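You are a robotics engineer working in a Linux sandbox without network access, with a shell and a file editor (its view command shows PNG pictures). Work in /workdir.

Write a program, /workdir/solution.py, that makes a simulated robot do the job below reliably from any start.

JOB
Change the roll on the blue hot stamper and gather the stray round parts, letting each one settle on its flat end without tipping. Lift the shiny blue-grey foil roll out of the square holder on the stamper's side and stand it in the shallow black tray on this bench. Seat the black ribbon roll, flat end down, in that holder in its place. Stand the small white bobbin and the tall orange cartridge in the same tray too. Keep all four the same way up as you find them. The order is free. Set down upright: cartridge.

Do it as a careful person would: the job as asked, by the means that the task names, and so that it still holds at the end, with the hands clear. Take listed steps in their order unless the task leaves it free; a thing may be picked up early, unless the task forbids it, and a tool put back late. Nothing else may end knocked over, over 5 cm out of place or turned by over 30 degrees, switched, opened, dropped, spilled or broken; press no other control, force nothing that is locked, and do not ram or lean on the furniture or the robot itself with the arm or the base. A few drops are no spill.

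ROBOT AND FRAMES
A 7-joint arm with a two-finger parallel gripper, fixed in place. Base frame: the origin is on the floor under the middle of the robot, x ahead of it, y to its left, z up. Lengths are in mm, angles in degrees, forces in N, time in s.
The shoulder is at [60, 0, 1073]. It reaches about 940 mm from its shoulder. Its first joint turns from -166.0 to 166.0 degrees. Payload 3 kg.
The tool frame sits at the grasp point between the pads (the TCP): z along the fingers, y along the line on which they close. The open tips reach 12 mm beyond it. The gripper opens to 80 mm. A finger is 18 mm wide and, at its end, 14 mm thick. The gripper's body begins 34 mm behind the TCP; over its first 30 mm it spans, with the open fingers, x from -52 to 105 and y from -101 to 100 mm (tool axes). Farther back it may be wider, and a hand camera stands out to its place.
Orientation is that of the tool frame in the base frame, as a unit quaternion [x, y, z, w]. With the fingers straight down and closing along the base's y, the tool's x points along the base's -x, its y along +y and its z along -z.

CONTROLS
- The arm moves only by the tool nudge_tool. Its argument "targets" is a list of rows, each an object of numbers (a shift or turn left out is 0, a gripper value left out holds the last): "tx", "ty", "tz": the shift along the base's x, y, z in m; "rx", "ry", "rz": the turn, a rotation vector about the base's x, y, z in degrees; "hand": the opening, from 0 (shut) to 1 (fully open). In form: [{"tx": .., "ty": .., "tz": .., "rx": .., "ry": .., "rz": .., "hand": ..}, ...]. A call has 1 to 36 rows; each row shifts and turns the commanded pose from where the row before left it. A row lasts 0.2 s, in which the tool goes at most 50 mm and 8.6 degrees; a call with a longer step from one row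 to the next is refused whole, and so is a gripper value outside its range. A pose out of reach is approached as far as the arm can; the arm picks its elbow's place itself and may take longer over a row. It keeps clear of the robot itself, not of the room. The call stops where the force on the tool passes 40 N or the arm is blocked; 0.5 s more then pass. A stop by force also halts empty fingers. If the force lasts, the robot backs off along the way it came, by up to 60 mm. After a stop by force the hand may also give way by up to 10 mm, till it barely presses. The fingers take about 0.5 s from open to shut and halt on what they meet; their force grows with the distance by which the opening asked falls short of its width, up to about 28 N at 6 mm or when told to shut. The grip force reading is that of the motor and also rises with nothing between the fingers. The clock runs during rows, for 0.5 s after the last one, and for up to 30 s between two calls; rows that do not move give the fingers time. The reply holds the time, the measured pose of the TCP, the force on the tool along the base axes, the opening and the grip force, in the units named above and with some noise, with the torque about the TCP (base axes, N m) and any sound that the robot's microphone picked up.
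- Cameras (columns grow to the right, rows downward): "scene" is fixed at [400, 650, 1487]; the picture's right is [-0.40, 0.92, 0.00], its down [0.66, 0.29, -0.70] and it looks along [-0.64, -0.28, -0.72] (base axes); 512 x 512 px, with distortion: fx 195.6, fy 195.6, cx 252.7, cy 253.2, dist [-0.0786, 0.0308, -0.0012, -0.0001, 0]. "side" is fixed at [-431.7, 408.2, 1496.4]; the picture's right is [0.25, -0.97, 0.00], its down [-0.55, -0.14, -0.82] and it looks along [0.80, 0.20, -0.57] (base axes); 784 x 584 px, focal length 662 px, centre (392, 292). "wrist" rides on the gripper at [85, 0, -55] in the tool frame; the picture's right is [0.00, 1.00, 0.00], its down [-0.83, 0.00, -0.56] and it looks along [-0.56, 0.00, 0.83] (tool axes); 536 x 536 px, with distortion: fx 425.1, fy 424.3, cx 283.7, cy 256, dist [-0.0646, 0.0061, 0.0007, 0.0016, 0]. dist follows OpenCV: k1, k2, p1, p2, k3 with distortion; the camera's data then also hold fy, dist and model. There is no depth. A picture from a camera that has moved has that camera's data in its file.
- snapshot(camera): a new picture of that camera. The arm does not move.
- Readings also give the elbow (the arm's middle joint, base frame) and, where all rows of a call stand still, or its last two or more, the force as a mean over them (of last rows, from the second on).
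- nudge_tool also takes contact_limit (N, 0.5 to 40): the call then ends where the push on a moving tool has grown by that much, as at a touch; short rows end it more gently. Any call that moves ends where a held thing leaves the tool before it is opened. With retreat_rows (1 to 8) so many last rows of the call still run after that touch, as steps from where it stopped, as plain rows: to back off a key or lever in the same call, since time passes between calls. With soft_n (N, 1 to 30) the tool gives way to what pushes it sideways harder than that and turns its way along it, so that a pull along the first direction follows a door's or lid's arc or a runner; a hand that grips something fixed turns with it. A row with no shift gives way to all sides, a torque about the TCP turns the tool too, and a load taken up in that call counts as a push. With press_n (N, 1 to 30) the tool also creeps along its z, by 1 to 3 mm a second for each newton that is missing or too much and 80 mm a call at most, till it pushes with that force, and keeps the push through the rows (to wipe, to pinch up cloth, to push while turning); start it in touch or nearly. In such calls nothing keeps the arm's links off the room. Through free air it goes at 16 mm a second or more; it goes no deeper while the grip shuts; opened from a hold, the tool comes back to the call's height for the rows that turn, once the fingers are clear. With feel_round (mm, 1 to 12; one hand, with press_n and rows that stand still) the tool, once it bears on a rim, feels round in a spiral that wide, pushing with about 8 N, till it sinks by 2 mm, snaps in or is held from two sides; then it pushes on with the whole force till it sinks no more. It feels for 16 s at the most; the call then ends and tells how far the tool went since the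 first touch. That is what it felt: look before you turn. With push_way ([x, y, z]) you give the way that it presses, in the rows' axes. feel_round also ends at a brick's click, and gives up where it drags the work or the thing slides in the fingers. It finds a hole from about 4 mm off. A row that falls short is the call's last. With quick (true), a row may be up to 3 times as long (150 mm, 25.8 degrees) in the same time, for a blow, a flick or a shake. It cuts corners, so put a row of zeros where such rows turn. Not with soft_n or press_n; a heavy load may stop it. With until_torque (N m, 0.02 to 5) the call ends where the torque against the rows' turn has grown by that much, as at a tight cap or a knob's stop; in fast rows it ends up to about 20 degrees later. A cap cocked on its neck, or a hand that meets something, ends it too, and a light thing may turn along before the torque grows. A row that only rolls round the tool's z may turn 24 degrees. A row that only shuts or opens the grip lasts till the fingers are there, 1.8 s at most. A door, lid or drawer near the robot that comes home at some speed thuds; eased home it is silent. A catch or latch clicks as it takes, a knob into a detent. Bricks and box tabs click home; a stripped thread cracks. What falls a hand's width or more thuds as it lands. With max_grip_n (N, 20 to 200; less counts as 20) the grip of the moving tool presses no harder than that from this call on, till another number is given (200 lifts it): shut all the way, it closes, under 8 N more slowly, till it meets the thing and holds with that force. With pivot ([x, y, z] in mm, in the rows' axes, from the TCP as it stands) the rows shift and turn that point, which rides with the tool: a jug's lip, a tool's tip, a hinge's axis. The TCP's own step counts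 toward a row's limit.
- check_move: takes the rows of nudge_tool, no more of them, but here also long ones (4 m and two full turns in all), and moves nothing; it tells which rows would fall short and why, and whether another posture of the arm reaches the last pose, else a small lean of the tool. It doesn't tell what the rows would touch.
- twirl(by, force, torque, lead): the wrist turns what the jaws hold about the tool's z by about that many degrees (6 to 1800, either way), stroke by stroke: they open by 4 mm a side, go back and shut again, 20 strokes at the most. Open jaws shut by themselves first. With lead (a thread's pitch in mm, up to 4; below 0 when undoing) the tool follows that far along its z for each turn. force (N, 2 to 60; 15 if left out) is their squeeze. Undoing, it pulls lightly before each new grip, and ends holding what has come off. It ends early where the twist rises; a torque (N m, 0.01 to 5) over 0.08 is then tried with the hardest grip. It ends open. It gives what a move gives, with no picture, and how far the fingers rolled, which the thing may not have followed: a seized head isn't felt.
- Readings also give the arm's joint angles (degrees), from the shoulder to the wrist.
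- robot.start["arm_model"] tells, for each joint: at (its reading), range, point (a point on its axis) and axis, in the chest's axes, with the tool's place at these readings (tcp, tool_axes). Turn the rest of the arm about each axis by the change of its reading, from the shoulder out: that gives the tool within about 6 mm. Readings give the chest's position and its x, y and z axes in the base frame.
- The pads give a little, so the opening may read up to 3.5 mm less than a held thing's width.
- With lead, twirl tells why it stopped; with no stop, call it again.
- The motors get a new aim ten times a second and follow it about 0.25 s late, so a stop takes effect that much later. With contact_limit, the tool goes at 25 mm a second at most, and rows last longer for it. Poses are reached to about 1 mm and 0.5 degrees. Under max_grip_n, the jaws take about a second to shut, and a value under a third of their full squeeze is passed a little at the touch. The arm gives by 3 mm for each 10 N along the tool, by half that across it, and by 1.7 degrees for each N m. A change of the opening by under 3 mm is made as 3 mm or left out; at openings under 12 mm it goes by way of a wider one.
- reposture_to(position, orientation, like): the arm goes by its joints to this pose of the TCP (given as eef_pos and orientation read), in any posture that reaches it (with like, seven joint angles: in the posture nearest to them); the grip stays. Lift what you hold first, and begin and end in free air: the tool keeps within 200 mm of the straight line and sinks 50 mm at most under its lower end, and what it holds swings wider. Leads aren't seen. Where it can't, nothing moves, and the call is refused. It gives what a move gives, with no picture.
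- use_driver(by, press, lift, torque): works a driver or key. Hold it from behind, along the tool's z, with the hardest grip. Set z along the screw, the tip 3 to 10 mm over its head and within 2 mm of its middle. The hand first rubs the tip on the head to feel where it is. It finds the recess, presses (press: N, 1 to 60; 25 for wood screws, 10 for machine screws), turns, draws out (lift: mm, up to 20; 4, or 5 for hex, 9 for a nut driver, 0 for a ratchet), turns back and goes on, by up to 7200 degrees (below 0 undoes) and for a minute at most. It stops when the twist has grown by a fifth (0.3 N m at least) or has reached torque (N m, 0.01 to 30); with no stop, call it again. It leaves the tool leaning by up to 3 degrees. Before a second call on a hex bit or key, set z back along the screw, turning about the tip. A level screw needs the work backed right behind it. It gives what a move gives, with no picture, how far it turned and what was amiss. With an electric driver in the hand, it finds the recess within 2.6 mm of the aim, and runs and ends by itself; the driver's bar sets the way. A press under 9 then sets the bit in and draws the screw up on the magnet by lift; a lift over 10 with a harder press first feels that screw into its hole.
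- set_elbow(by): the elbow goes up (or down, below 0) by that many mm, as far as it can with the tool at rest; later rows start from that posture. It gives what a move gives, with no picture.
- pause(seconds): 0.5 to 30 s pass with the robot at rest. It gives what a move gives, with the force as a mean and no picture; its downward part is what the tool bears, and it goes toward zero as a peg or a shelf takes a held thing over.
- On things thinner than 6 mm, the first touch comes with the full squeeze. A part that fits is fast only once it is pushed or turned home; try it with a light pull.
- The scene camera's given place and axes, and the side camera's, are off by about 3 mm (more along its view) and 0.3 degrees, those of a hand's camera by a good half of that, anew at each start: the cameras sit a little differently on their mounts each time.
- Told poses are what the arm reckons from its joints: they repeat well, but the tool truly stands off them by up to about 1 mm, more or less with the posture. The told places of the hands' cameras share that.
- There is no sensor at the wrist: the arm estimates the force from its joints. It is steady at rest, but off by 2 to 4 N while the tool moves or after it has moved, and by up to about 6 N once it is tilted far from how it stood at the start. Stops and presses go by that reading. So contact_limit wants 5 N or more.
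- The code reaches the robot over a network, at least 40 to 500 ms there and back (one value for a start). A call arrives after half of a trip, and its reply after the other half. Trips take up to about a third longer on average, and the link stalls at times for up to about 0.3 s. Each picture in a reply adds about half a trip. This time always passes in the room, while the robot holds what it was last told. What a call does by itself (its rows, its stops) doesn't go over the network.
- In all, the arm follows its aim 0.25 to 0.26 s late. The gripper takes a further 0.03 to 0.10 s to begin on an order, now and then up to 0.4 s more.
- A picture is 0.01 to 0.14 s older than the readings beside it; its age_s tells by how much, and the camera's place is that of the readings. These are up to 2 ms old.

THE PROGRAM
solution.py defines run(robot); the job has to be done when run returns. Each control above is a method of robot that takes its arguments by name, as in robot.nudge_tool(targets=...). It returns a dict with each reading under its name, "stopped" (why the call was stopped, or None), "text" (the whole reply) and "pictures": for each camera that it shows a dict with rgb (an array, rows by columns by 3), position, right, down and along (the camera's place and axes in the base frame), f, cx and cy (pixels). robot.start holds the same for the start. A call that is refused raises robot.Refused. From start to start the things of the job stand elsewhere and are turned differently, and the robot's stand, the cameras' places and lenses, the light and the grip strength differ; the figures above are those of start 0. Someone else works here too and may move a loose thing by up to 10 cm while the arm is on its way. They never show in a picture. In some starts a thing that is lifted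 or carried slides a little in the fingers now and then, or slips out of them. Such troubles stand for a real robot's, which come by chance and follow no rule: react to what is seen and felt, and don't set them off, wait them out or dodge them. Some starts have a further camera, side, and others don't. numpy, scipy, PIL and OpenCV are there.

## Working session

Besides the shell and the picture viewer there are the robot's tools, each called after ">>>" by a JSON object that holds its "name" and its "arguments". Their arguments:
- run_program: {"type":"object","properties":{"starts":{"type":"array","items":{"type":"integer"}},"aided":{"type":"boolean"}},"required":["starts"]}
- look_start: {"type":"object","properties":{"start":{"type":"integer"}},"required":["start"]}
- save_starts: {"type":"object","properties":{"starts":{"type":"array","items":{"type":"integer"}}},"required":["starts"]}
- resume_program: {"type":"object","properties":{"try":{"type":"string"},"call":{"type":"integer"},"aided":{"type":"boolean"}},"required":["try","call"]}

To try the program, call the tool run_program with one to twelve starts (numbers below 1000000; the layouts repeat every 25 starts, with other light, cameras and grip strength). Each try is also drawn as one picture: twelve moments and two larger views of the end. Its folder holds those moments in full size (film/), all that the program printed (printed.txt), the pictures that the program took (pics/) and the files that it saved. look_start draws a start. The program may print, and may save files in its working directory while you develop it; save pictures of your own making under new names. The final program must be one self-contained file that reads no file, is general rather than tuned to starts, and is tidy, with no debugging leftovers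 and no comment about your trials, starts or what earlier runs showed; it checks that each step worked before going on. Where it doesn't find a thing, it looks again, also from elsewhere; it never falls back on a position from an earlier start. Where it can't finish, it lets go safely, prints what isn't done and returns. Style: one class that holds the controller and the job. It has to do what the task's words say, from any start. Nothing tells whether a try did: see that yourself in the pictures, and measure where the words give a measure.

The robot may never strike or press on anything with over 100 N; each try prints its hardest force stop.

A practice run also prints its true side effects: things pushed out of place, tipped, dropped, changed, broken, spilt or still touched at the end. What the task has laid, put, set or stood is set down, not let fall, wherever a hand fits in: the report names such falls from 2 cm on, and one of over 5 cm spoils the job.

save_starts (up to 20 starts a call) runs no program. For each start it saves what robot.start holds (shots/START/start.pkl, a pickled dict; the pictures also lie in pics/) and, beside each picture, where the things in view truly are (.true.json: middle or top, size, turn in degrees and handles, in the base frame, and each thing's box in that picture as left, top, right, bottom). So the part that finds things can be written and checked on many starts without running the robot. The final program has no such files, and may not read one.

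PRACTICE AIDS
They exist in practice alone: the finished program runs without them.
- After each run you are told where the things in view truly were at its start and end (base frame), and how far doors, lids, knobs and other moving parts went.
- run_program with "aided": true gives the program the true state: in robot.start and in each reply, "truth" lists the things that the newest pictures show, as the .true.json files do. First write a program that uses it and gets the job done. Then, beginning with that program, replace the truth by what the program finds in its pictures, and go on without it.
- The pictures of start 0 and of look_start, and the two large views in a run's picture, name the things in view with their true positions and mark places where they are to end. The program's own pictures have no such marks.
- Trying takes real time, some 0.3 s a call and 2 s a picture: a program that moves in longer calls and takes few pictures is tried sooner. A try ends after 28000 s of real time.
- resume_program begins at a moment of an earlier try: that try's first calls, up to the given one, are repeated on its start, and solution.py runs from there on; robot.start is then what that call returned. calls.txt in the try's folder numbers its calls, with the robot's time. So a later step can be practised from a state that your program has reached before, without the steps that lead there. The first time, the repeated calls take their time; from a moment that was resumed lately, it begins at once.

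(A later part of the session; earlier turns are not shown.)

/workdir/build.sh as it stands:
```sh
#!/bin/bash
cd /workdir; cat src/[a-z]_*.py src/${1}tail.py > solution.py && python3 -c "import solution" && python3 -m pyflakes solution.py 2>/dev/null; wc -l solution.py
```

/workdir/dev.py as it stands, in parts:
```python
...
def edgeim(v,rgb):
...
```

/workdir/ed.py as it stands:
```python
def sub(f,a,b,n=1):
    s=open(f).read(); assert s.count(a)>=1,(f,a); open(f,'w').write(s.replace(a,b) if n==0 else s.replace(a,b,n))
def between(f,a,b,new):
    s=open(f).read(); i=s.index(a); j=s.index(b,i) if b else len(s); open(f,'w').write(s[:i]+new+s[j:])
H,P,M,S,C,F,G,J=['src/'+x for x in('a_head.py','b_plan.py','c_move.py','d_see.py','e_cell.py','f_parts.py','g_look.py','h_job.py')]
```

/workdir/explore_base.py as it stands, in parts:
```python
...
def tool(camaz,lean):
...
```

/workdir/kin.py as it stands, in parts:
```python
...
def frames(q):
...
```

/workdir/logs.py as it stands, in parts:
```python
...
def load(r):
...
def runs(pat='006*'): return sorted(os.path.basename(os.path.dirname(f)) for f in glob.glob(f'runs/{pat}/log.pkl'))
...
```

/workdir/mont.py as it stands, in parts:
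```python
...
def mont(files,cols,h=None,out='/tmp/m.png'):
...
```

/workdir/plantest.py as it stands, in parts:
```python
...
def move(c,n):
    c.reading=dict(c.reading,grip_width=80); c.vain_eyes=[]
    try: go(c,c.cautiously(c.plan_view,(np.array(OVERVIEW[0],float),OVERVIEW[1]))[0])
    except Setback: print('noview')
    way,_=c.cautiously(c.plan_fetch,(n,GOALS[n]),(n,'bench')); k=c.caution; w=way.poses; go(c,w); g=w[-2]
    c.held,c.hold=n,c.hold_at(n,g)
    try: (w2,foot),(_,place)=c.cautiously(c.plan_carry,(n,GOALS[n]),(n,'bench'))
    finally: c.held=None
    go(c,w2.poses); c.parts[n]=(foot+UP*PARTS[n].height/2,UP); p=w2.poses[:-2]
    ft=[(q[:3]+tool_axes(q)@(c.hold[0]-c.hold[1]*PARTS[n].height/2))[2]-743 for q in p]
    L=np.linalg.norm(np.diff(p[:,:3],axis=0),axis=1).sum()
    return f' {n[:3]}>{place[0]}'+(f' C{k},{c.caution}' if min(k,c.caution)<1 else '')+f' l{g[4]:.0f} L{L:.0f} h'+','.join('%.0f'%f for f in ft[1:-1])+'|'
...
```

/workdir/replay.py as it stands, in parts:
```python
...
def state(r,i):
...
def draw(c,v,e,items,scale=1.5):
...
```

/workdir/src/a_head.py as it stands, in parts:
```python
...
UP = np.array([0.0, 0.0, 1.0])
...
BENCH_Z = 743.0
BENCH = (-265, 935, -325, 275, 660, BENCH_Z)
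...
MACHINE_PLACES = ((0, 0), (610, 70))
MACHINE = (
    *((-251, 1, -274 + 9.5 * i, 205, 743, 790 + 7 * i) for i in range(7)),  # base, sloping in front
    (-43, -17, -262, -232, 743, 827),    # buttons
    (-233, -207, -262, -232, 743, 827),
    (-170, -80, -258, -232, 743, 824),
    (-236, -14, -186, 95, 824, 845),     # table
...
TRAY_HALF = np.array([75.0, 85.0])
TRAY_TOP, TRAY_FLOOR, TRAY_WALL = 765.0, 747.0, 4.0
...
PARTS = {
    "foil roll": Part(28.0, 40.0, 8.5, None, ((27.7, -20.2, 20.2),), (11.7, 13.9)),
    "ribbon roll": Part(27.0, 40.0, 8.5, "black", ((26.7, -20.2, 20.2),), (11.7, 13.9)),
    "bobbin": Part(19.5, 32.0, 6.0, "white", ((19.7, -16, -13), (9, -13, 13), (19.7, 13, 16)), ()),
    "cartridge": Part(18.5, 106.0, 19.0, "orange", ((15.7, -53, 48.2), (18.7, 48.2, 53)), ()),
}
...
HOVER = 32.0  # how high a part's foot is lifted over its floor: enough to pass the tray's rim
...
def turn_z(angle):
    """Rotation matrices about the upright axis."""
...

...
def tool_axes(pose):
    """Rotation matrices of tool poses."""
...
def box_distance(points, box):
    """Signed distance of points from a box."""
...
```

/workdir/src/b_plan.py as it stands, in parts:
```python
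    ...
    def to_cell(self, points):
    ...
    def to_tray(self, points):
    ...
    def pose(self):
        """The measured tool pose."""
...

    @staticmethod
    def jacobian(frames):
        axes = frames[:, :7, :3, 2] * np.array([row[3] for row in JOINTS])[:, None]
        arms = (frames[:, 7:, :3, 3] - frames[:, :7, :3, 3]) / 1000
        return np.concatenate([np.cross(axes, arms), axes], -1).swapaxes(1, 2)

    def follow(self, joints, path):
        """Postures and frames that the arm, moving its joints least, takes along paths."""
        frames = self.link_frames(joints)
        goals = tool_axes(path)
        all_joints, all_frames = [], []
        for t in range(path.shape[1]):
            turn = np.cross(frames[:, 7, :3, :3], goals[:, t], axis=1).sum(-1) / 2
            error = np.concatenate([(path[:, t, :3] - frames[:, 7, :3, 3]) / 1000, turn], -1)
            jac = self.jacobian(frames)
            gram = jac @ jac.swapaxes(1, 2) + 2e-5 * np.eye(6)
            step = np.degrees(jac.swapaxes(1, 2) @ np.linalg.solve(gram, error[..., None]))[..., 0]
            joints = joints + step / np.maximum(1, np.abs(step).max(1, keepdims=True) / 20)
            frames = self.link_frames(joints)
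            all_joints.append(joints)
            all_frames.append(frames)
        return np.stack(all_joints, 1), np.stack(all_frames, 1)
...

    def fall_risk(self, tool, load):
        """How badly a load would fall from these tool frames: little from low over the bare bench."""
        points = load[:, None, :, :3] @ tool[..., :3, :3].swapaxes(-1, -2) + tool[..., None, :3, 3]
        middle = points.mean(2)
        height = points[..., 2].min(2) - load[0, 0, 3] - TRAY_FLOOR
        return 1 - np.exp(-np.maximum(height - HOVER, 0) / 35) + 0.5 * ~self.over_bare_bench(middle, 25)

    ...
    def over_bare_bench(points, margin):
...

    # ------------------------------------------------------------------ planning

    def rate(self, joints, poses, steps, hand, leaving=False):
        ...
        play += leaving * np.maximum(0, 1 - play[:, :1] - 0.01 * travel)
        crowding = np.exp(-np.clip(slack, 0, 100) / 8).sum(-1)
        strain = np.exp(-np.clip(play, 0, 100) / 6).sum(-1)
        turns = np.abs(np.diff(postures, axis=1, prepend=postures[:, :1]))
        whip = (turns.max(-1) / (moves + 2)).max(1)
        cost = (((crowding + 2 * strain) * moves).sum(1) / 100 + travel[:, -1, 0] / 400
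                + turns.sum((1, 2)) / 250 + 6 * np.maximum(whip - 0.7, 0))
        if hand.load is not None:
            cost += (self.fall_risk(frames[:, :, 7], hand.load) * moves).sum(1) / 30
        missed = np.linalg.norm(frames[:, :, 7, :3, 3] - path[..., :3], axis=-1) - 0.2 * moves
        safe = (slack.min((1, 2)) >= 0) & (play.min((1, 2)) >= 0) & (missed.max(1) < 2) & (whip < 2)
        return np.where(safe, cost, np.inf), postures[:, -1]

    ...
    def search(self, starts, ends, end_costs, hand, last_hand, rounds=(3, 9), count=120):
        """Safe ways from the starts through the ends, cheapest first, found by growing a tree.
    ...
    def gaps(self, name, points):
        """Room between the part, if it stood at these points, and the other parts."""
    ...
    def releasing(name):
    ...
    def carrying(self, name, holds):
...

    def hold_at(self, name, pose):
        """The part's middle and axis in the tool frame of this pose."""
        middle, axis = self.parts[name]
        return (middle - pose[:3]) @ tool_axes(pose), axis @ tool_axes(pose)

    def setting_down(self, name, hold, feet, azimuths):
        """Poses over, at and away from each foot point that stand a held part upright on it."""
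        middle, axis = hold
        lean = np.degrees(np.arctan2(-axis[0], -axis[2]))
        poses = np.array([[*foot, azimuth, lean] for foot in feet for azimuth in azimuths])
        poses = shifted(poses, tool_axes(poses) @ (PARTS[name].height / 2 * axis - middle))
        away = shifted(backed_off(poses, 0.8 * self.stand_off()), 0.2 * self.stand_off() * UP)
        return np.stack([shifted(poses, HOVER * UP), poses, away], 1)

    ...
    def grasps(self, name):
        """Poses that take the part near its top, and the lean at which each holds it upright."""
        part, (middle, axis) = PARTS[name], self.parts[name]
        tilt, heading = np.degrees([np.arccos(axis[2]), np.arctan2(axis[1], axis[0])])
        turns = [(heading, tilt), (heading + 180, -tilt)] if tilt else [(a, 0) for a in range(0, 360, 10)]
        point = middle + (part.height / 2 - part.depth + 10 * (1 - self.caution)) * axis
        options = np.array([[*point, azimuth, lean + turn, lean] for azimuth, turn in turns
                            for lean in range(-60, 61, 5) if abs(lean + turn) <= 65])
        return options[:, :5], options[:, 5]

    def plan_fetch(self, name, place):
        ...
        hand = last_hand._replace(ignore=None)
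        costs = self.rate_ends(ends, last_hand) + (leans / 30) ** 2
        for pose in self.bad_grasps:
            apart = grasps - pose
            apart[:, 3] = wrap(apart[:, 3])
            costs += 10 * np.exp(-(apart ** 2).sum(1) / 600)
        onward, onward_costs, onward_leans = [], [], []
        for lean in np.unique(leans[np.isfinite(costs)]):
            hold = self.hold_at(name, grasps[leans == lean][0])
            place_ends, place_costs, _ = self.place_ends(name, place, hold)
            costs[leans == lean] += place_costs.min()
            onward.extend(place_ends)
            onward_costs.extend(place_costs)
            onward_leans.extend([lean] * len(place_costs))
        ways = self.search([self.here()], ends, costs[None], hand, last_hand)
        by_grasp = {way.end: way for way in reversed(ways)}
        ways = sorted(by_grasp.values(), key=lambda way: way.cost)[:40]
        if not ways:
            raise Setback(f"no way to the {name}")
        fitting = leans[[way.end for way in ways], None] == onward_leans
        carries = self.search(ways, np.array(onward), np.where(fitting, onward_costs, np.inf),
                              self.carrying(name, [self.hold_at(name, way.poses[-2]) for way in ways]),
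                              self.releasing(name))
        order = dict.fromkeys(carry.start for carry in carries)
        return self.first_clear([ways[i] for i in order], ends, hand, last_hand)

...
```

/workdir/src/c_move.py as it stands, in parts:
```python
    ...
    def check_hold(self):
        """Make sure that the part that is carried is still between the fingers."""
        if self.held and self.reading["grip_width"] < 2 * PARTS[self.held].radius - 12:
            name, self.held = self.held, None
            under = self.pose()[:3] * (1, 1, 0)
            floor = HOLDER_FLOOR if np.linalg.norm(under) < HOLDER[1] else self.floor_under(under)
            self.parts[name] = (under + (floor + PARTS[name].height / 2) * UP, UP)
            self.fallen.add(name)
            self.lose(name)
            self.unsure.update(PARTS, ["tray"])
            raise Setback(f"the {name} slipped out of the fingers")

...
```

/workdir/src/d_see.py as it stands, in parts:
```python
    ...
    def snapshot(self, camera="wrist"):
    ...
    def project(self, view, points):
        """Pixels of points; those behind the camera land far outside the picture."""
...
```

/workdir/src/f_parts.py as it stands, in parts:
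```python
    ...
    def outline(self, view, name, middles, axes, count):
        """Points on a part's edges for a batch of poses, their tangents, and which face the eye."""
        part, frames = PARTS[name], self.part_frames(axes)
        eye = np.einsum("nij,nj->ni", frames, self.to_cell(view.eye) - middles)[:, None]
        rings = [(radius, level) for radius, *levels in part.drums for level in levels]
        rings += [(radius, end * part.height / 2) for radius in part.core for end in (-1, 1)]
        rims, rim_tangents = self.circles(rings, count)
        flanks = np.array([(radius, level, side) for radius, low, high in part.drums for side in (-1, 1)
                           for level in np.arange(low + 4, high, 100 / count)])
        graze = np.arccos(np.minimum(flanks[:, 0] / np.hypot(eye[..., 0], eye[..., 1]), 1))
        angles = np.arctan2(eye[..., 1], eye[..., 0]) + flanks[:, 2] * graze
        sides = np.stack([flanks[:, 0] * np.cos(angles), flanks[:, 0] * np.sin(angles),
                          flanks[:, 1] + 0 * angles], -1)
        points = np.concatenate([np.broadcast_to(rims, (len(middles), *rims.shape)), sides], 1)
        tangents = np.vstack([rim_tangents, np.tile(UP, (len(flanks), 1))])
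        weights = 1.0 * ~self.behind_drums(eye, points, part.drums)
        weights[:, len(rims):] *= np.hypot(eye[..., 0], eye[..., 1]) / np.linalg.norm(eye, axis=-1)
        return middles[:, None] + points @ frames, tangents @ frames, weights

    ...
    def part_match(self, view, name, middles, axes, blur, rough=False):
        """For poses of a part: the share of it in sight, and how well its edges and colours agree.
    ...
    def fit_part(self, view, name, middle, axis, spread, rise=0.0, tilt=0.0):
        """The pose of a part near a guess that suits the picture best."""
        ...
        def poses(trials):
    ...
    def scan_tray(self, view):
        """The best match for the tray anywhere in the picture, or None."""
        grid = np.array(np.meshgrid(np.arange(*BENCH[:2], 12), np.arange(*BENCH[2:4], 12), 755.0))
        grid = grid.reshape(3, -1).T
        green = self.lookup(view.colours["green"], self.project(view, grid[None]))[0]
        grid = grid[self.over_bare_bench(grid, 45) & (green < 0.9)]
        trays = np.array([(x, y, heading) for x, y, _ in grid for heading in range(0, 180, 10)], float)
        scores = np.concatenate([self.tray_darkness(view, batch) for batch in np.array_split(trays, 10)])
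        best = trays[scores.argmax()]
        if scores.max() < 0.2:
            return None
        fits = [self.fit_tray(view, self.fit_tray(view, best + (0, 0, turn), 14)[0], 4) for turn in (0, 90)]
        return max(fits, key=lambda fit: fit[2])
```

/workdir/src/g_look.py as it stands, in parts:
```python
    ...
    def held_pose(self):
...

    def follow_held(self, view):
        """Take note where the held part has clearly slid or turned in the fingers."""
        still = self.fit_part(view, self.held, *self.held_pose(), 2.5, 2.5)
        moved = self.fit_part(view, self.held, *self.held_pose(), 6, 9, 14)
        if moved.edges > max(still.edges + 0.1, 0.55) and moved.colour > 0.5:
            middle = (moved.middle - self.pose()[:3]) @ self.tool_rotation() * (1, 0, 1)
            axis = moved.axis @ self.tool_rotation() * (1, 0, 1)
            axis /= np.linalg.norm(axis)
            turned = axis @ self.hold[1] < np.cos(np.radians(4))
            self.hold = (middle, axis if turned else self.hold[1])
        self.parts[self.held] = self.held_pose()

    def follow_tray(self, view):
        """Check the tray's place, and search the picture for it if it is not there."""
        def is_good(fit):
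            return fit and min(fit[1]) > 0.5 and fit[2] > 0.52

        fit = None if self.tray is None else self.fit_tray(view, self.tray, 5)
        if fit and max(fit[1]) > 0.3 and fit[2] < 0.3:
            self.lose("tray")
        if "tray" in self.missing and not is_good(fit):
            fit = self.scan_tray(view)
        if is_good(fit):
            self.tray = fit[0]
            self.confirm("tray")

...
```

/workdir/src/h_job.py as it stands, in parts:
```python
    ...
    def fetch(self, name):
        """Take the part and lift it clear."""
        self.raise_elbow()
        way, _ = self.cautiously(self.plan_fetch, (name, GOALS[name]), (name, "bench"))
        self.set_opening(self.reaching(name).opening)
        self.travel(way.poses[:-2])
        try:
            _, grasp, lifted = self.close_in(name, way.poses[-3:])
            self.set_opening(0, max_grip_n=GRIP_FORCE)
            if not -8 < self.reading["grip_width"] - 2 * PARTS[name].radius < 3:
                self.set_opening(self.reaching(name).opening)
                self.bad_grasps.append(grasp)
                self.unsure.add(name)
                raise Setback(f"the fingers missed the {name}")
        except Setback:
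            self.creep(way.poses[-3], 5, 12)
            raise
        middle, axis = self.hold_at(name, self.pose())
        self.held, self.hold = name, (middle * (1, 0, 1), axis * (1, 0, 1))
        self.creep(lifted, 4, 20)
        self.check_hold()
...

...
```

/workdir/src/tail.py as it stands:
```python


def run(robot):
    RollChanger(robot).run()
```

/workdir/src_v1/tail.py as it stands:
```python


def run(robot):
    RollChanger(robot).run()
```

```bash
cd /workdir; cut -c1-135 runs/008_start11/dbg.txt | sed -n '12,17p;27,32p;57,66p;78,84p;116,121p'; echo; cut -c1-135 runs/008_start9/dbg.txt | sed -n '34,44p;94,120p;148,153p'
```

```text
    True unsure []  foi=0.1 tra=2.0 rib=1.7 bob=1.8 car=1.7 
40.3 pic5 close_in [  1.5  -1.  994.3 159.9 -50.3] F[1.8, -1.6, 0.2] w80.0 
    True unsure []  foi=0.4 tra=2.0 rib=1.7 bob=1.8 car=1.7 
45.5 stop [   1.6   -0.3 1027.   160.2  -50.2] F[-0.6, -3.2, -0.9] w0.0 stopped in row 9: the held thing left the tool; the commanded p
Setback: the foil roll slipped out of the fingers.
51.5 pic6 survey [ 217.4  -99.7 1170.2  164.9  -34.4] F[0.2, -1.4, 0.2] w80.0 
    True unsure []  foi=0.7 tra=0.8 rib=0.6 bob=0.4 car=2.1 
72.1 pic11 close_in [ -0.6  -0.2 994.8 159.9 -50. ] F[0.6, -1.8, -0.4] w80.0 
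    True unsure []  foi=0.4 tra=0.8 rib=0.6 bob=0.4 car=2.1 
77.3 pic12 fetch [  -0.7   -0.2 1026.8  160.   -49.9] F[0.5, -2.1, -1.3] w54.8 
    False unsure []  foi=1.8 tra=0.8 rib=0.6 bob=0.4 car=2.1 HOLD CHANGED [-11.2   0.    8.7] 0.0
plan plan_carry ('foil roll', 'tray') 1.0
    True unsure []  foi=0.5 tra=2.2 rib=0.5 bob=0.4 car=2.1 
165.2 pic23 fetch [ 287.  -125.1  807.  -150.2   15.1] F[-2.0, 0.0, -1.3] w52.2 
    False unsure []  foi=0.5 tra=2.2 rib=8.6 bob=0.4 car=2.1 HOLD CHANGED [ 5.   0.  11.2] 18.4
plan plan_carry ('ribbon roll', 'holder') 1.0
182.0 pic24 let_down [   7.1   -2.6 1037.   -24.8   33.8] F[0.1, -0.5, -0.1] w52.2 
    False unsure []  foi=0.5 tra=2.2 rib=8.0/t19 bob=0.4 car=2.1 
184.8 pic25 let_down [   6.8   -2.4 1023.   -24.7   33.7] F[0.9, -1.6, -0.7] w52.2 
    False unsure []  foi=0.5 tra=2.2 rib=1.3/t19 bob=0.4 car=2.1 HOLD CHANGED [ 2.2 -0.   6.9] -17.8
188.2 stop [   5.1   -1.6 1020.   -25.    28.1] F[-0.8, -1.6, 0.9] w52.2 stopped in row 8: the force on the tool changed by as much as 
193.3 pic26 deliver [  15.9   -6.2 1090.   -24.8   15.7] F[-0.5, -1.4, -0.2] w66.2 
    True unsure []  foi=0.5 tra=2.6 rib=7.7/t13 bob=0.7 car=2.1 
222.2 stop [ 291.8 -287.1  794.3  -90.   -10.1] F[-0.1, -0.2, 0.5] w29.6 stopped in row 8: the held thing left the tool; the commanded 
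222.2 pic32 fetch [ 291.8 -287.1  794.3  -90.   -10.1] F[-0.1, -0.2, 0.5] w29.6 stopped in row 8: the held thing left the tool; the com
    False unsure []  foi=0.5 tra=2.6 rib=7.7/t13 bob=14.5 car=2.1 HOLD CHANGED [-0.6  0.  13.4] 0.0
plan plan_carry ('bobbin', 'tray') 1.0
Setback: the bobbin slipped out of the fingers.
234.0 pic33 survey [ 184.7 -111.2 1170.6  -75.2  -25.9] F[-1.5, -0.1, 0.5] w79.6 
316.6 pic47 close_in [ 226.9   15.8  829.7 -160.2  -15.2] F[0.1, -1.0, 0.7] w58.8 
    True unsure []  foi=1.4 tra=1.2 rib=7.2/t13 bob=0.1 car=0.9 
322.4 pic48 fetch [ 226.7   14.7  862.3 -159.9  -15.1] F[-1.0, -1.3, -0.9] w35.8 
    False unsure []  foi=1.4 tra=1.2 rib=7.2/t13 bob=0.1 car=29.6/t2 
plan plan_carry ('cartridge', 'tray') 1.0
333.0 pic49 let_down [  81.7 -165.2  865.6 -160.1  -15.3] F[-1.1, -1.6, -0.2] w35.8 

92.4 pic14 close_in [208.4 -63.8 774.9 -60.2  35. ] F[-0.6, -0.5, 0.0] w75.7 
    True unsure []  foi=0.7 tra=6.8 rib=1.5 bob=1.9 car=1.2 
97.2 pic15 fetch [208.8 -63.9 806.8 -60.1  35. ] F[0.0, 0.5, -1.1] w53.1 
    False unsure []  foi=0.7 tra=6.8 rib=1.1 bob=1.9 car=1.2 
plan plan_carry ('ribbon roll', 'holder') 1.0
107.2 stop [ 95.5 -21.9 974.1 -25.7  34.1] F[1.6, -0.2, 0.5] w0.0 stopped in row 15: the held thing left the tool; the commanded pose i
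Setback: the ribbon roll slipped out of the fingers.
114.2 pic16 survey [ 142.9  -99.2 1170.1   15.   -33.9] F[0.7, 0.2, -1.7] w80.0 
    False unsure []  foi=0.4 tra=1.0 rib=1.1 bob=2.0 car=1.0 
plan plan_fetch ('ribbon roll', 'holder') 1.0
124.6 pic17 close_in [159.5 -56.4 839.8   9.8  34.7] F[1.3, -0.5, 0.4] w76.0 
246.8 pic39 fetch [  28.2 -233.5  862.2  -10.1   20.1] F[-0.3, -0.2, -0.5] w38.0 
    False unsure []  foi=0.4 tra=2.0 rib=0.7 bob=0.3 car=0.9 
plan plan_carry ('cartridge', 'tray') 1.0
251.2 stop [  66.  -186.8  876.7  -10.1   20.1] F[0.6, -0.6, 0.1] w0.0 stopped in row 6: the held thing left the tool; the commanded po
Setback: the cartridge slipped out of the fingers.
257.6 pic40 survey [ 147.2 -109.2 1169.9   29.7  -34.1] F[-1.0, -1.5, -0.3] w79.5 
    False unsure []  foi=0.7 tra=1.0 rib=1.7 bob=0.3 car=13.5 
plan plan_fetch ('cartridge', 'tray') 1.0
267.3 pic41 close_in [  80.5 -216.5  914.1   -9.7   25.2] F[0.7, -0.5, -0.3] w59.4 
    True unsure []  foi=0.7 tra=1.0 rib=1.7 bob=0.3 car=5.9 
Setback: the cartridge has moved.
275.8 pic42 survey [ 153.1 -116.9 1170.7   44.9  -33.8] F[-0.9, 0.2, -0.8] w79.5 
    False unsure []  foi=0.7 tra=1.6 rib=1.7 bob=0.3 car=2.0 
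plan plan_fetch ('ribbon roll', 'holder') 1.0
285.5 pic43 close_in [197.1 -67.6 840.3  -9.9  34.9] F[0.2, -0.7, 1.0] w75.4 
    True unsure []  foi=0.7 tra=1.6 rib=1.0 bob=0.3 car=2.0 
289.1 pic44 close_in [170.7 -62.4 803.9  -9.9  34.9] F[-0.4, -1.0, -0.8] w75.4 
    True unsure []  foi=0.7 tra=1.6 rib=0.5 bob=0.3 car=2.0 
291.5 pic45 close_in [155.6 -60.5 784.4  -9.9  34.9] F[0.7, -0.2, -0.3] w75.4 
    True unsure []  foi=0.7 tra=1.6 rib=0.8 bob=0.3 car=2.0 
293.6 pic46 close_in [148.9 -59.1 774.6 -10.3  35.1] F[-0.1, -0.5, 0.1] w75.4 
    True unsure []  foi=0.7 tra=1.6 rib=1.1 bob=0.3 car=2.0 
298.7 stop [149.2 -59.4 806.3  -9.9  34.8] F[0.3, -0.7, -0.5] w0.0 stopped in row 8: the held thing left the tool; the commanded pose i
Setback: the ribbon roll slipped out of the fingers.
305.7 pic47 survey [ 147.5 -108.7 1169.8   29.9  -33.9] F[-0.8, -1.2, -2.3] w80.0 
   TRUTH MOVED ribbon roll [150. -59. 763.] [157. -58. 763.] 0
    False unsure []  foi=1.2 tra=0.9 rib=1.9 bob=0.8 car=1.6 
    True unsure []  foi=1.2 tra=1.0 rib=0.8 bob=0.8 car=0.7 
380.7 pic60 close_in [  43.4 -214.8  830.1  -29.9   20.3] F[0.8, -0.3, -0.5] w58.9 
    True unsure []  foi=1.2 tra=1.0 rib=0.8 bob=0.8 car=0.6 
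385.4 pic61 fetch [  44.2 -214.9  861.6  -30.4   20.2] F[0.2, 0.0, -1.9] w36.0 
    False unsure []  foi=1.2 tra=1.0 rib=0.8 bob=0.8 car=13.5 HOLD CHANGED [3.3 0.  7.5] 0.0
plan plan_carry ('cartridge', 'tray') 1.0
```

```bash
cd /workdir; awk '$2>38 && $2<46 || $2>71 && $2<78 || $2>315 && $2<323|| $2>158 && $2<166' runs/008_start11/calls.txt; echo;  awk '$2>240 && $2<247 || $2>379 && $2<386 || $2>292 && $2<299' runs/008_start9/calls.txt; ls runs/008_start11 runs/008_start11/pics | head -20
```

```text
11 38.1 s nudge_tool
12 38.4 s snapshot
13 40.3 s nudge_tool
14 40.7 s snapshot
15 42.8 s nudge_tool
16 45.5 s nudge_tool
29 72.1 s nudge_tool
30 72.5 s snapshot
31 74.7 s nudge_tool
32 77.3 s nudge_tool
33 77.7 s snapshot
62 159.4 s nudge_tool
63 159.7 s snapshot
64 161.9 s nudge_tool
65 165.2 s nudge_tool
66 165.6 s snapshot
131 316.6 s nudge_tool
132 316.9 s snapshot
133 319.1 s nudge_tool
134 322.4 s nudge_tool
135 322.8 s snapshot

107 241.7 s nudge_tool
108 242.0 s snapshot
109 244.1 s nudge_tool
110 246.8 s nudge_tool
130 293.6 s nudge_tool
131 293.9 s snapshot
132 296.0 s nudge_tool
133 298.7 s nudge_tool
170 380.7 s nudge_tool
171 381.0 s snapshot
172 383.0 s nudge_tool
173 385.4 s nudge_tool
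174 385.7 s snapshot
runs/008_start11:
calls.txt
dbg.txt
film
film.png
log.pkl
pics
printed.txt
solution.py
states.pkl

runs/008_start11/pics:
000_scene.json
000_scene.png
000_side.json
000_side.png
000_wrist.json
000_wrist.png
003_wrist.json
003_wrist.png
```

```bash
cd /workdir; cat > solution.py <<'E'
def run(robot):
    def say(tag,r):
        print(tag,r['time_s'],r['eef_pos'],'w',r['grip_width'],'g',r['grasp_force'],r['force'],r['stopped'])
    def tr():
        t=[t for t in robot.snapshot(camera='wrist')['truth'] if 'cartridge' in t['name']][0]; print('   true',t['centre'],t.get('tilt'))
    r=robot.nudge_tool(targets=[{'hand':0.0}],max_grip_n=40.0); say('shut',r); print(r['text'][:600])
    r=robot.nudge_tool(targets=[{'tz':0.0036}]*9,contact_limit=20); say('lift',r); print(r['text'][:600]); tr()
E
```

```text
(no output)
```

>>> {"name": "resume_program", "arguments": {"try": "008_start11", "call": 132, "aided": true}}

```text
start 11: the program ran to its end; ended at 322 s after 3 calls; force stops 0; side effects: spare cartridge is still touched; picture: runs/009_start11/film.png
truly, at the start (base frame, mm): foil roll middle [330.0, -690.0, 983.0], turned 180.0 degrees; tray middle [217.0, -469.0, 754.0], turned 70.0 degrees; ribbon roll middle [50.0, -486.0, 763.0], turned 39.0 degrees; hot stamper foil holder top [330.0, -690.0, 963.0], turned 180.0 degrees; bobbin middle [38.0, -405.0, 759.0], turned 38.0 degrees; glue cartridge middle [105.0, -707.0, 796.0], turned -121.0 degrees; hot staker power switch middle [-115.0, -598.0, 1183.0], turned to 0.0 degrees (shut 0.0, open 90.0); hot staker heat dial middle [-191.0, -597.0, 1183.0], turned to -0.0 degrees (shut 0.0, open 240.0); hot stamper heat dial middle [419.0, -527.0, 1183.0], turned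 to 0.0 degrees (shut 0.0, open 240.0); hot staker left start button middle [-60.0, -515.0, 813.0], slid to -0.0 (shut 0.0, open 5.0); hot staker hot head middle [-157.0, -709.0, 1034.0], slid to -0.0 (shut 0.0, open 74.0)
truly, at the end (base frame, mm): foil roll middle [267.0, -455.0, 767.0], turned 152.0 degrees; tray middle [217.0, -469.0, 754.0], turned 70.0 degrees; ribbon roll middle [331.0, -693.0, 989.0], turned 166.0 degrees; hot stamper foil holder top [330.0, -690.0, 963.0], turned 180.0 degrees; bobbin middle [183.0, -499.0, 763.0], turned 29.0 degrees; glue cartridge middle [105.0, -706.0, 802.0], turned -125.0 degrees; hot staker left start button middle [-60.0, -515.0, 813.0], slid to -0.0 (shut 0.0, open 5.0); hot staker hot head middle [-157.0, -709.0, 1034.0], slid to -0.0 (shut 0.0, open 74.0); hot stamper right start button middle [360.0, -445.0, 813.0], slid to -0.0 (shut 0.0, open 5.0); hot stamper hot head middle [454.0, -639.0, 1032.0], slid to -0.0 (shut 0.0, open 76.0); hot staker power switch middle [-115.0, -598.0, 1183.0], turned to 0.0 degrees (shut 0.0, open 90.0); hot staker right start button middle [-250.0, -515.0, 813.0], slid to -0.0 (shut 0.0, open 5.0); hot staker heat dial middle [-191.0, -597.0, 1183.0], turned to -0.0 degrees (shut 0.0, open 240.0)
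truly, parts that move: hot staker power switch turns from 0 (shut) to 90 (open) degrees: 0 at the start, 0 to 0 on the way, 0 at the end; hot staker heat dial turns from 0 (shut) to 240 (open) degrees: -0 at the start, -0 to -0 on the way, -0 at the end; hot stamper heat dial turns from 0 (shut) to 240 (open) degrees: 0 at the start, 0 to 0 on the way, 0 at the end; hot staker left start button slides from 0 (shut) to 5 (open) mm: -0 at the start, -0 to -0 on the way, -0 at the end; hot staker hot head slides from 0 (shut) to 74 (open) mm: -0 at the start, -0 to -0 on the way, -0 at the end; hot stamper hot head slides from 0 (shut) to 76 (open) mm: -0 at the start, -0 to -0 on the way, -0 at the end; hot stamper right start button slides from 0 (shut) to 5 (open) mm: -0 at the start, -0 to -0 on the way, -0 at the end; set up instruction sleeve turns from -20 (shut) to 50 (open) degrees: 0 at the start, 0 to 0 on the way, 0 at the end
shut 318.9 [105.0, -707.0, 829.8] w 37.8 g 32.8 [0.0, -1.0, 1.1] None
time_s: 318.9
eef_pos: [105.0, -707.0, 829.8]
orientation: [0.976, 0.173, 0.129, -0.023]
force: [0.0, -1.0, 1.1]
mean force: [-0.03, -0.92, 1.09]
ft_torque: [0.17, 0.12, 0.06]
grip_width: 37.8
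grasp_force: 32.8
joint angles: [-96.8, 48.6, 9.7, 81.6, 8.4, 55.7, 64.8]
elbow: [40.1, -290.9, 1220.9]
joints allow a turn about the tool's z of: [60.0, -300.0]
chest position: [-0.0, -0.0, 1073.1]
chest axes: [[1.0, 0.0, 0.0], [0.0, 1.0, 0.0], [0.0, 0.0, 1.0]]
lift 321.6 [104.7, -706.7, 862.2] w 36.2 g 27.8 [-0.3, -1.2, 0.1] None
time_s: 321.6
eef_pos: [104.7, -706.7, 862.2]
orientation: [0.976, 0.173, 0.129, -0.023]
force: [-0.3, -1.2, 0.1]
ft_torque: [0.16, 0.09, -0.05]
grip_width: 36.2
grasp_force: 27.8
joint angles: [-96.7, 45.5, 9.4, 82.0, 8.8, 58.4, 65.2]
elbow: [41.1, -282.0, 1237.1]
joints allow a turn about the tool's z of: [60.0, -300.0]
chest position: [-0.0, -0.0, 1073.1]
chest axes: [[1.0, 0.0, 0.0], [0.0, 1.0, 0.0], [0.0, 0.0, 1.0]]
   true [105.0, -706.0, 802.0] 0
```

```bash
cd /workdir; ./build.sh dev >/dev/null; cut -c1-135 runs/008_start12/dbg.txt | sed -n '18,27p;86,92p'; cat > t4.py <<'E'
from replay import *
S=pickle.load(open('runs/008_start12/states.pkl','rb')); print(S[8]['parts'],S[38]['parts'])
ims=[]
for r,i in (('008_start14',8),('008_start10',8),('008_start9',21),('008_start11',23),('008_start11',48),('008_start11',12)):
    c,v,e=state(r,i); n=c.held; t=c.to_cell(e['T'][n]['centre']); c.follow_held(v)
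    im=draw(c,v,e,[(n,t,UP,(0,255,0)),(n,*c.parts[n],(0,0,255))],2)
    x,y=(c.project(v,t[None,None])[0,0]*2).astype(int); x=np.clip(x,250,820); y=np.clip(y,250,820); ims.append(im[y-250:y+250,x-250:x+250])
    print(r,i,[np.round(x,2) for x in c.part_match(v,n,np.array([t,c.parts[n][0]]),np.array([UP,c.parts[n][1]]),.8)])
mont(ims,3,420)
E
OMP_NUM_THREADS=1 python3 t4.py
```

```text
48.3 stop [  64.2  -50.5 1054.3  -29.3   34.3] F[-0.6, 0.9, -1.9] w0.0 stopped in row 9: the held thing left the tool; the commanded po
Setback: the foil roll slipped out of the fingers.
54.6 pic7 survey [ 200.3  -95.5 1171.1  -15.   -26. ] F[0.5, -0.2, -0.5] w79.7 
    False unsure ['rib']  foi=5.0 tra=2.0 rib=2.8 bob=1.3 car=0.4 
62.4 pic8 survey [ 443.8 -247.5  949.1  -14.8  -33.9] F[0.9, -0.1, -0.6] w79.7 
    True unsure []  foi=5.0 tra=2.0 rib=1.1 bob=1.3 car=0.4 
Setback: no way to the foil roll.
69.7 pic9 survey [ 160.7 -122.  1170.1   59.8  -34.1] F[0.5, -1.1, -1.8] w79.7 
    False unsure []  foi=5.0 tra=2.0 rib=1.1 bob=1.3 car=0.4 
plan plan_fetch ('ribbon roll', 'holder') 1.0
236.0 pic35 deliver [ 187.1 -192.3  902.6   -0.2   35.3] F[0.3, 2.5, -2.3] w48.9 
    True unsure []  foi=4.8 tra=1.7 rib=1.1 bob=0.4 car=0.1 
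244.6 pic36 survey [ 161.9 -122.8 1169.9   59.8  -33.7] F[-0.5, 0.0, -2.2] w79.9 
    False unsure []  foi=4.8 tra=1.6 rib=1.1 bob=0.4 car=0.1 
Setback: no way to the foil roll.
248.3 pic37 survey [ 160.2 -123.4 1169.7   60.2  -34.3] F[-0.6, -0.4, -1.7] w79.9 
    False unsure []  foi=4.8 tra=1.9 rib=1.1 bob=0.4 car=0.1 
{'foil roll': (array([ 46.5, -58.9, 767.7]), array([-0.1,  0. ,  1. ])), 'cartridge': (array([  19.5, -132.5,  796. ]), array([0., 0., 1.])), 'bobbin': (array([281. , -78.5, 759. ]), array([0., 0., 1.])), 'ribbon roll': (array([ 480.8, -256.9,  763. ]), array([0., 0., 1.]))} {'foil roll': (array([ 44.2, -61.1, 766.8]), array([0.1, 0.1, 1. ])), 'cartridge': (array([ 151.1, -192.1,  800. ]), array([0., 0., 1.])), 'bobbin': (array([ 219.5, -244.2,  763. ]), array([0., 0., 1.])), 'ribbon roll': (array([ -1.7,  -1.4, 983. ]), array([0., 0., 1.]))}
008_start14 8 [array([0.9, 0.8]), array([0.7, 0.7]), array([0.7, 0.7])]
008_start10 8 [array([1., 1.]), array([0.6, 0.6]), array([0.7, 0.7])]
008_start9 21 [array([0.9, 1. ]), array([0.7, 0.9]), array([0.8, 0.8])]
008_start11 23 [array([1., 1.]), array([0.8, 0.5]), array([0.9, 0.8])]
008_start11 48 [array([0.9, 0.9]), array([0.3, 0.3]), array([1. , 0.7])]
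008_start11 12 [array([0.9, 0.9]), array([0.7, 0.5]), array([0.9, 0.7])]
```

View /tmp/m.png

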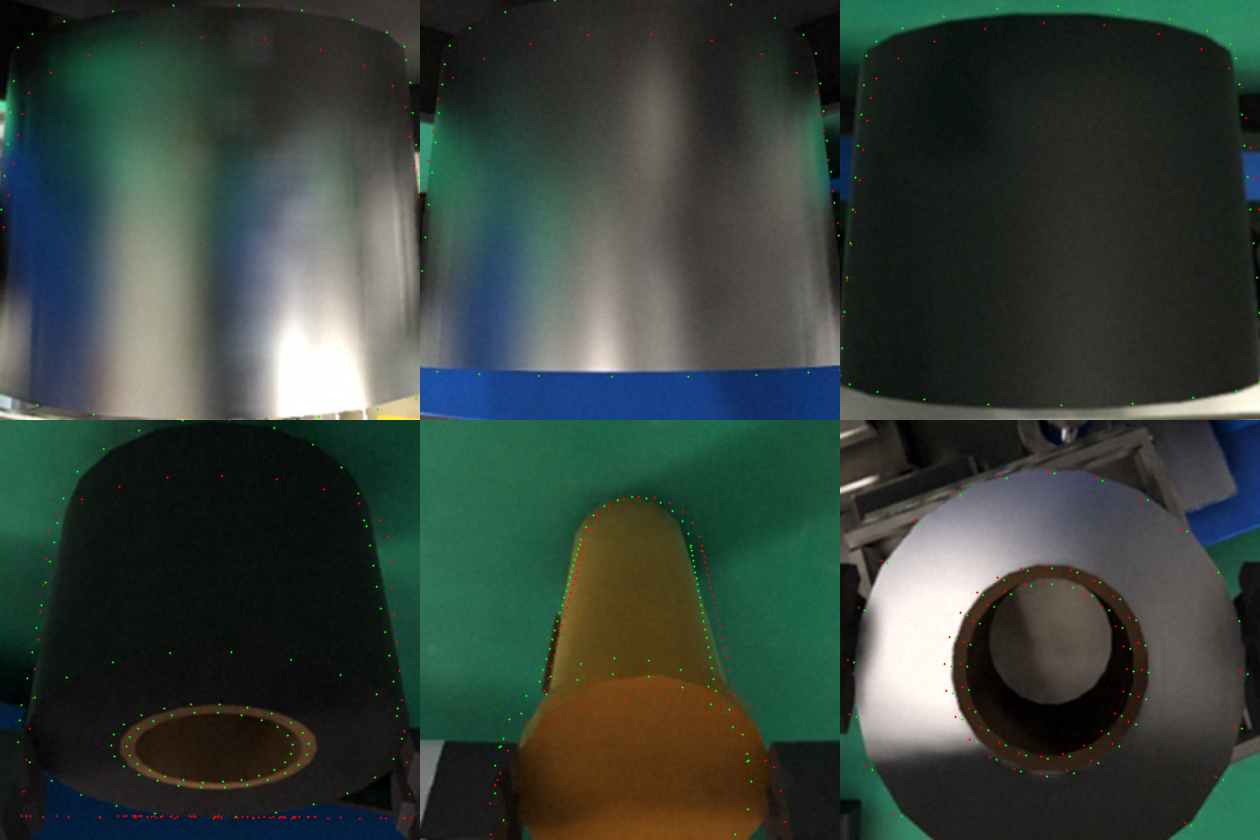

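```bash
cd /workdir; python3 - <<'E'
from ed import *
sub(F,'''        weights[:, len(rims):] *= np.hypot(eye[..., 0], eye[..., 1]) / np.linalg.norm(eye, axis=-1)
''','''        distance = np.linalg.norm(eye, axis=-1)
        weights[:, len(rims):] *= np.hypot(eye[..., 0], eye[..., 1]) / distance
        # An end that is seen edge on shows its near rim and nothing else.
        radii = np.hypot(rims[:, 0], rims[:, 1])
        near_rim = ((eye - rims)[..., :2] * rims[:, :2]).sum(-1) > 0
        near_rim &= radii > max(part.core, default=0) + 1
        weights[:, :len(rims)] *= np.clip(4 * abs(eye[..., 2] - rims[:, 2]) / distance, near_rim, 1)
''')
between(G,'    def follow_held','    def follow_tray','''    def follow_held(self, view):
        """Take note where the held part has clearly slid or turned in the fingers."""
        name, (middle, axis) = self.held, self.held_pose()
        best = still = self.fit_part(view, name, middle, axis, 2.5, 2.5)
        slides = middle - np.arange(-10, 42)[:, None] * UP
        _, edges, colour = self.part_match(view, name, slides, 0 * slides + axis, 1.5, True)
        slid = self.fit_part(view, name, slides[np.argmax(edges + 0.5 * colour)], axis, 3, 3)
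        if slid.edges > max(still.edges + 0.08, 0.5):
            best = slid
        turned = self.fit_part(view, name, best.middle, axis, 7, 7, 18)
        if turned.edges > max(best.edges + 0.15, 0.6):
            best = turned
        if best is not still:
            self.hold = self.hold_at((best.middle, best.axis), self.pose())
        self.parts[name] = self.held_pose()

''')
between(P,'    def hold_at','    def setting_down','''    @staticmethod
    def hold_at(placing, pose):
        """A part's middle and axis in the tool frame of this pose, once the fingers have shut."""
        middle, axis = np.array([placing[0] - pose[:3], placing[1]]) @ tool_axes(pose) * (1, 0, 1)
        return middle, axis / np.linalg.norm(axis)

''')
sub(P,'self.hold_at(name, grasps','self.hold_at(self.parts[name], grasps')
sub(P,'''        carries = self.search(ways, np.array(onward), np.where(fitting, onward_costs, np.inf),
                              self.carrying(name, [self.hold_at(name, way.poses[-2]) for way in ways]),
                              self.releasing(name))
''','''        holds = [self.hold_at(self.parts[name], way.poses[-2]) for way in ways]
        carries = self.search(ways, np.array(onward), np.where(fitting, onward_costs, np.inf),
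                              self.carrying(name, holds), self.releasing(name))
''')
between(P,'        tilt, heading = np.degrees([np.arccos','        point = middle +','''        azimuths = np.degrees(np.arctan2(axis[1], axis[0])) + np.arange(0, 360, 10)
        turns = [(azimuth, np.degrees(np.arctan2(ahead, rise)))
                 for azimuth, (ahead, aside, rise) in zip(azimuths, axis @ turn_z(azimuths))
                 if abs(aside) < 0.25]
''')
between(P,'    def fall_risk','    # ------------------------------------------------------------------ planning','''    @staticmethod
    def bench_room(points):
        """How far points are, seen from above, from the machines and the bench's front edge."""
        level = points * (1, 1, 0) + BENCH_Z * UP
        to_bases = [box_distance(level - (x, y, 0), (*MACHINE[0][:4], 0, 2000))
                    for x, y in MACHINE_PLACES]
        return np.min([*to_bases, level[..., 1] - BENCH[2]], 0)

    def fall_risk(self, tool, hand):
        """How badly a load would fall from these tool frames: least from low over bare bench."""
        points = hand.load[:, None, :, :3] @ tool[..., :3, :3].swapaxes(-1, -2)
        points += tool[..., None, :3, 3]
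        height = points[..., 2].min(2) - hand.load[0, 0, 3] - TRAY_FLOOR
        high = 1 - np.exp(-np.maximum(height - HOVER, 0) / 35)
        middles = points.mean(2).reshape(-1, 3)
        room = np.minimum(self.bench_room(middles), self.gaps(hand.ignore, middles[:, :2]) + 25)
        if self.tray is not None:
            room = np.minimum(room, (np.abs(self.to_tray(middles)) - TRAY_HALF).max(1) + 15)
        return high + (0.2 + high) * np.clip((80 - room) / 50, 0, 1).reshape(high.shape)

''')
sub(P,'(self.fall_risk(frames[:, :, 7], hand.load) * moves).sum(1) / 30','(self.fall_risk(frames[:, :, 7], hand) * moves).sum(1) / 40')
sub(F,'self.over_bare_bench(grid, 45) &','(self.bench_room(grid) > 45) &')
sub(M,'''        if self.held and self.reading["grip_width"] < 2 * PARTS[self.held].radius - 12:
''','''        if self.held and (self.reading["grip_width"] < 2 * PARTS[self.held].radius - 12
                          or "left the tool" in (self.reading.get("stopped") or "")):
''')
sub(J,'''        middle, axis = self.hold_at(name, self.pose())
        self.held, self.hold = name, (middle * (1, 0, 1), axis * (1, 0, 1))
''','''        self.held, self.hold = name, self.hold_at(self.parts[name], self.pose())
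''')
sub('plantest.py','c.hold_at(n,g)','c.hold_at(c.parts[n],g)')
E
cat > t2.py <<'E'
from replay import *
n_all=0
for r in runs(sys.argv[1]):
    L=load(r)
    for i,e in enumerate(L):
        if not e['held'] or e['held'] not in e['T']: continue
        c,v,e=state(r,i); n=e['held']; t=e['T'][n]
        if not hasattr(c,'missing') or r[:3]=='007': c.missing=set()
        if t.get('tilt',0)>1.5: continue
        m=c.to_cell(t['centre']); p=c.pose()
        out=[]
        nominal=np.r_[m[:2],p[2]+PARTS[n].depth-PARTS[n].height/2]
        for start_ in (nominal,m+6*UP,m+15*UP):
            c.hold=c.hold_at((start_,UP),p); c.parts[n]=c.held_pose(); c.follow_held(v)
            out.append((np.linalg.norm(c.parts[n][0]-m),np.degrees(np.arccos(min(1,c.parts[n][1][2])))))
        n_all+=1
        if out[0][0]>3 or max(o[0] for o in out)>6.5 or max(o[1] for o in out)>3: print(r[4:],i,n[:3],'l%.0f'%p[4],'true slide %.0f'%(nominal-m)[2],np.round(out,1).tolist(),flush=True)
print(n_all)
E
export OMP_NUM_THREADS=1; python3 t2.py '00[78]_start[3589]' > /tmp/a.txt 2>&1 & python3 t2.py '008_start[12]?' > /tmp/b.txt 2>&1; wait; cat /tmp/a.txt /tmp/b.txt
```

```text
start3 9 foi l39 true slide 0 [[1.3, 0.3], [23.2, 2.2], [15.0, 0.3]]
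start3 19 rib l40 true slide 2 [[1.5, 0.2], [6.0, 0.2], [15.0, 0.2]]
start3 36 car l50 true slide -1 [[1.6, 0.1], [6.0, 0.1], [15.0, 0.1]]
start3 38 car l50 true slide -2 [[1.6, 0.1], [6.0, 0.1], [15.0, 0.1]]
start9 39 car l20 true slide 0 [[0.5, 0.0], [6.0, 0.0], [15.0, 0.0]]
start9 54 rib l35 true slide -1 [[1.1, 0.2], [6.0, 0.2], [15.0, 0.2]]
start9 62 car l21 true slide 22 [[21.7, 0.0], [1.5, 1.5], [5.8, 1.6]]
start9 63 car l20 true slide 22 [[22.0, 0.3], [1.8, 1.2], [15.0, 0.3]]
52
start10 6 foi l30 true slide -0 [[0.4, 0.2], [9.4, 0.2], [15.0, 0.2]]
start11 32 bob l-10 true slide 25 [[5.6, 0.4], [28.3, 0.4], [28.3, 0.4]]
start12 32 car l35 true slide -0 [[0.6, 0.2], [6.0, 0.2], [15.0, 0.2]]
start12 34 car l35 true slide -0 [[0.6, 0.4], [6.0, 0.4], [15.0, 0.4]]
start14 40 car l-15 true slide 0 [[0.5, 0.1], [1.6, 0.1], [15.0, 0.1]]
start15 16 rib l25 true slide 1 [[1.4, 0.1], [6.0, 0.1], [15.0, 0.1]]
start15 17 rib l25 true slide 1 [[1.4, 0.1], [1.2, 0.1], [15.0, 0.1]]
start15 33 car l35 true slide 0 [[0.5, 0.7], [1.5, 0.7], [15.0, 0.7]]
start15 34 car l35 true slide 0 [[0.2, 0.1], [1.8, 0.1], [15.0, 0.1]]
start15 35 car l35 true slide 0 [[0.2, 0.0], [6.0, 0.0], [15.0, 0.0]]
start20 26 bob l-40 true slide 4 [[4.1, 0.1], [6.0, 0.1], [0.7, 0.1]]
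start20 27 bob l-40 true slide 4 [[4.0, 0.1], [0.8, 0.1], [0.8, 0.1]]
start20 28 bob l-40 true slide 4 [[3.8, 0.1], [0.7, 0.1], [0.7, 0.1]]
81
```

```bash
cd /workdir; cat > t4.py <<'E'
from replay import *
ims=[]
for r,i in (('008_start9',62),('008_start12',32),('008_start15',35),('008_start10',6),('008_start15',16),('008_start9',54)):
    c,v,e=state(r,i); n=c.held; t=c.to_cell(e['T'][n]['centre'])
    im=edgeim(v,e['raw']['rgb']); e=dict(e,raw=dict(rgb=np.maximum(im[...,::-1]//2,e['raw']['rgb'])))
    ims.append(draw(c,v,e,[(n,t,UP,(0,255,0)),(n,t+15*UP,UP,(0,0,255))],1))
    z=np.arange(-9,25,3.); M=t+z[:,None]*UP
    print(r,i,'rough',(c.part_match(v,n,M,0*M+UP,1.5,True)[1]*100).round(), 'fit',[round(float(c.fit_part(v,n,t+k*UP,UP,2.5,2.5).edges),2) for k in (0,6,15)])
mont(ims,3,420)
E
OMP_NUM_THREADS=1 python3 t4.py
```

```text
008_start9 62 rough [29. 35. 40. 52. 40. 41. 37. 34. 38. 40. 31. 38.] fit [0.47, 0.54, 0.44]
008_start12 32 rough [23. 44. 51. 61. 55. 47. 39. 41. 43. 38. 36. 39.] fit [0.8, 0.83, 0.76]
008_start15 35 rough [28. 40. 58. 66. 53. 45. 40. 42. 37. 33. 36. 34.] fit [0.73, 0.67, 0.65]
008_start10 6 rough [ 8. 12. 29. 52. 35. 42. 54. 51. 36. 40. 38. 24.] fit [0.67, 0.54, 0.55]
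008_start15 16 rough [ 8. 20. 41. 66. 63. 30. 22. 47. 52. 34. 38. 39.] fit [0.74, 0.7, 0.68]
008_start9 54 rough [32. 25. 32. 49. 30. 38. 37. 24. 28. 28. 20. 22.] fit [0.46, 0.35, 0.38]
```

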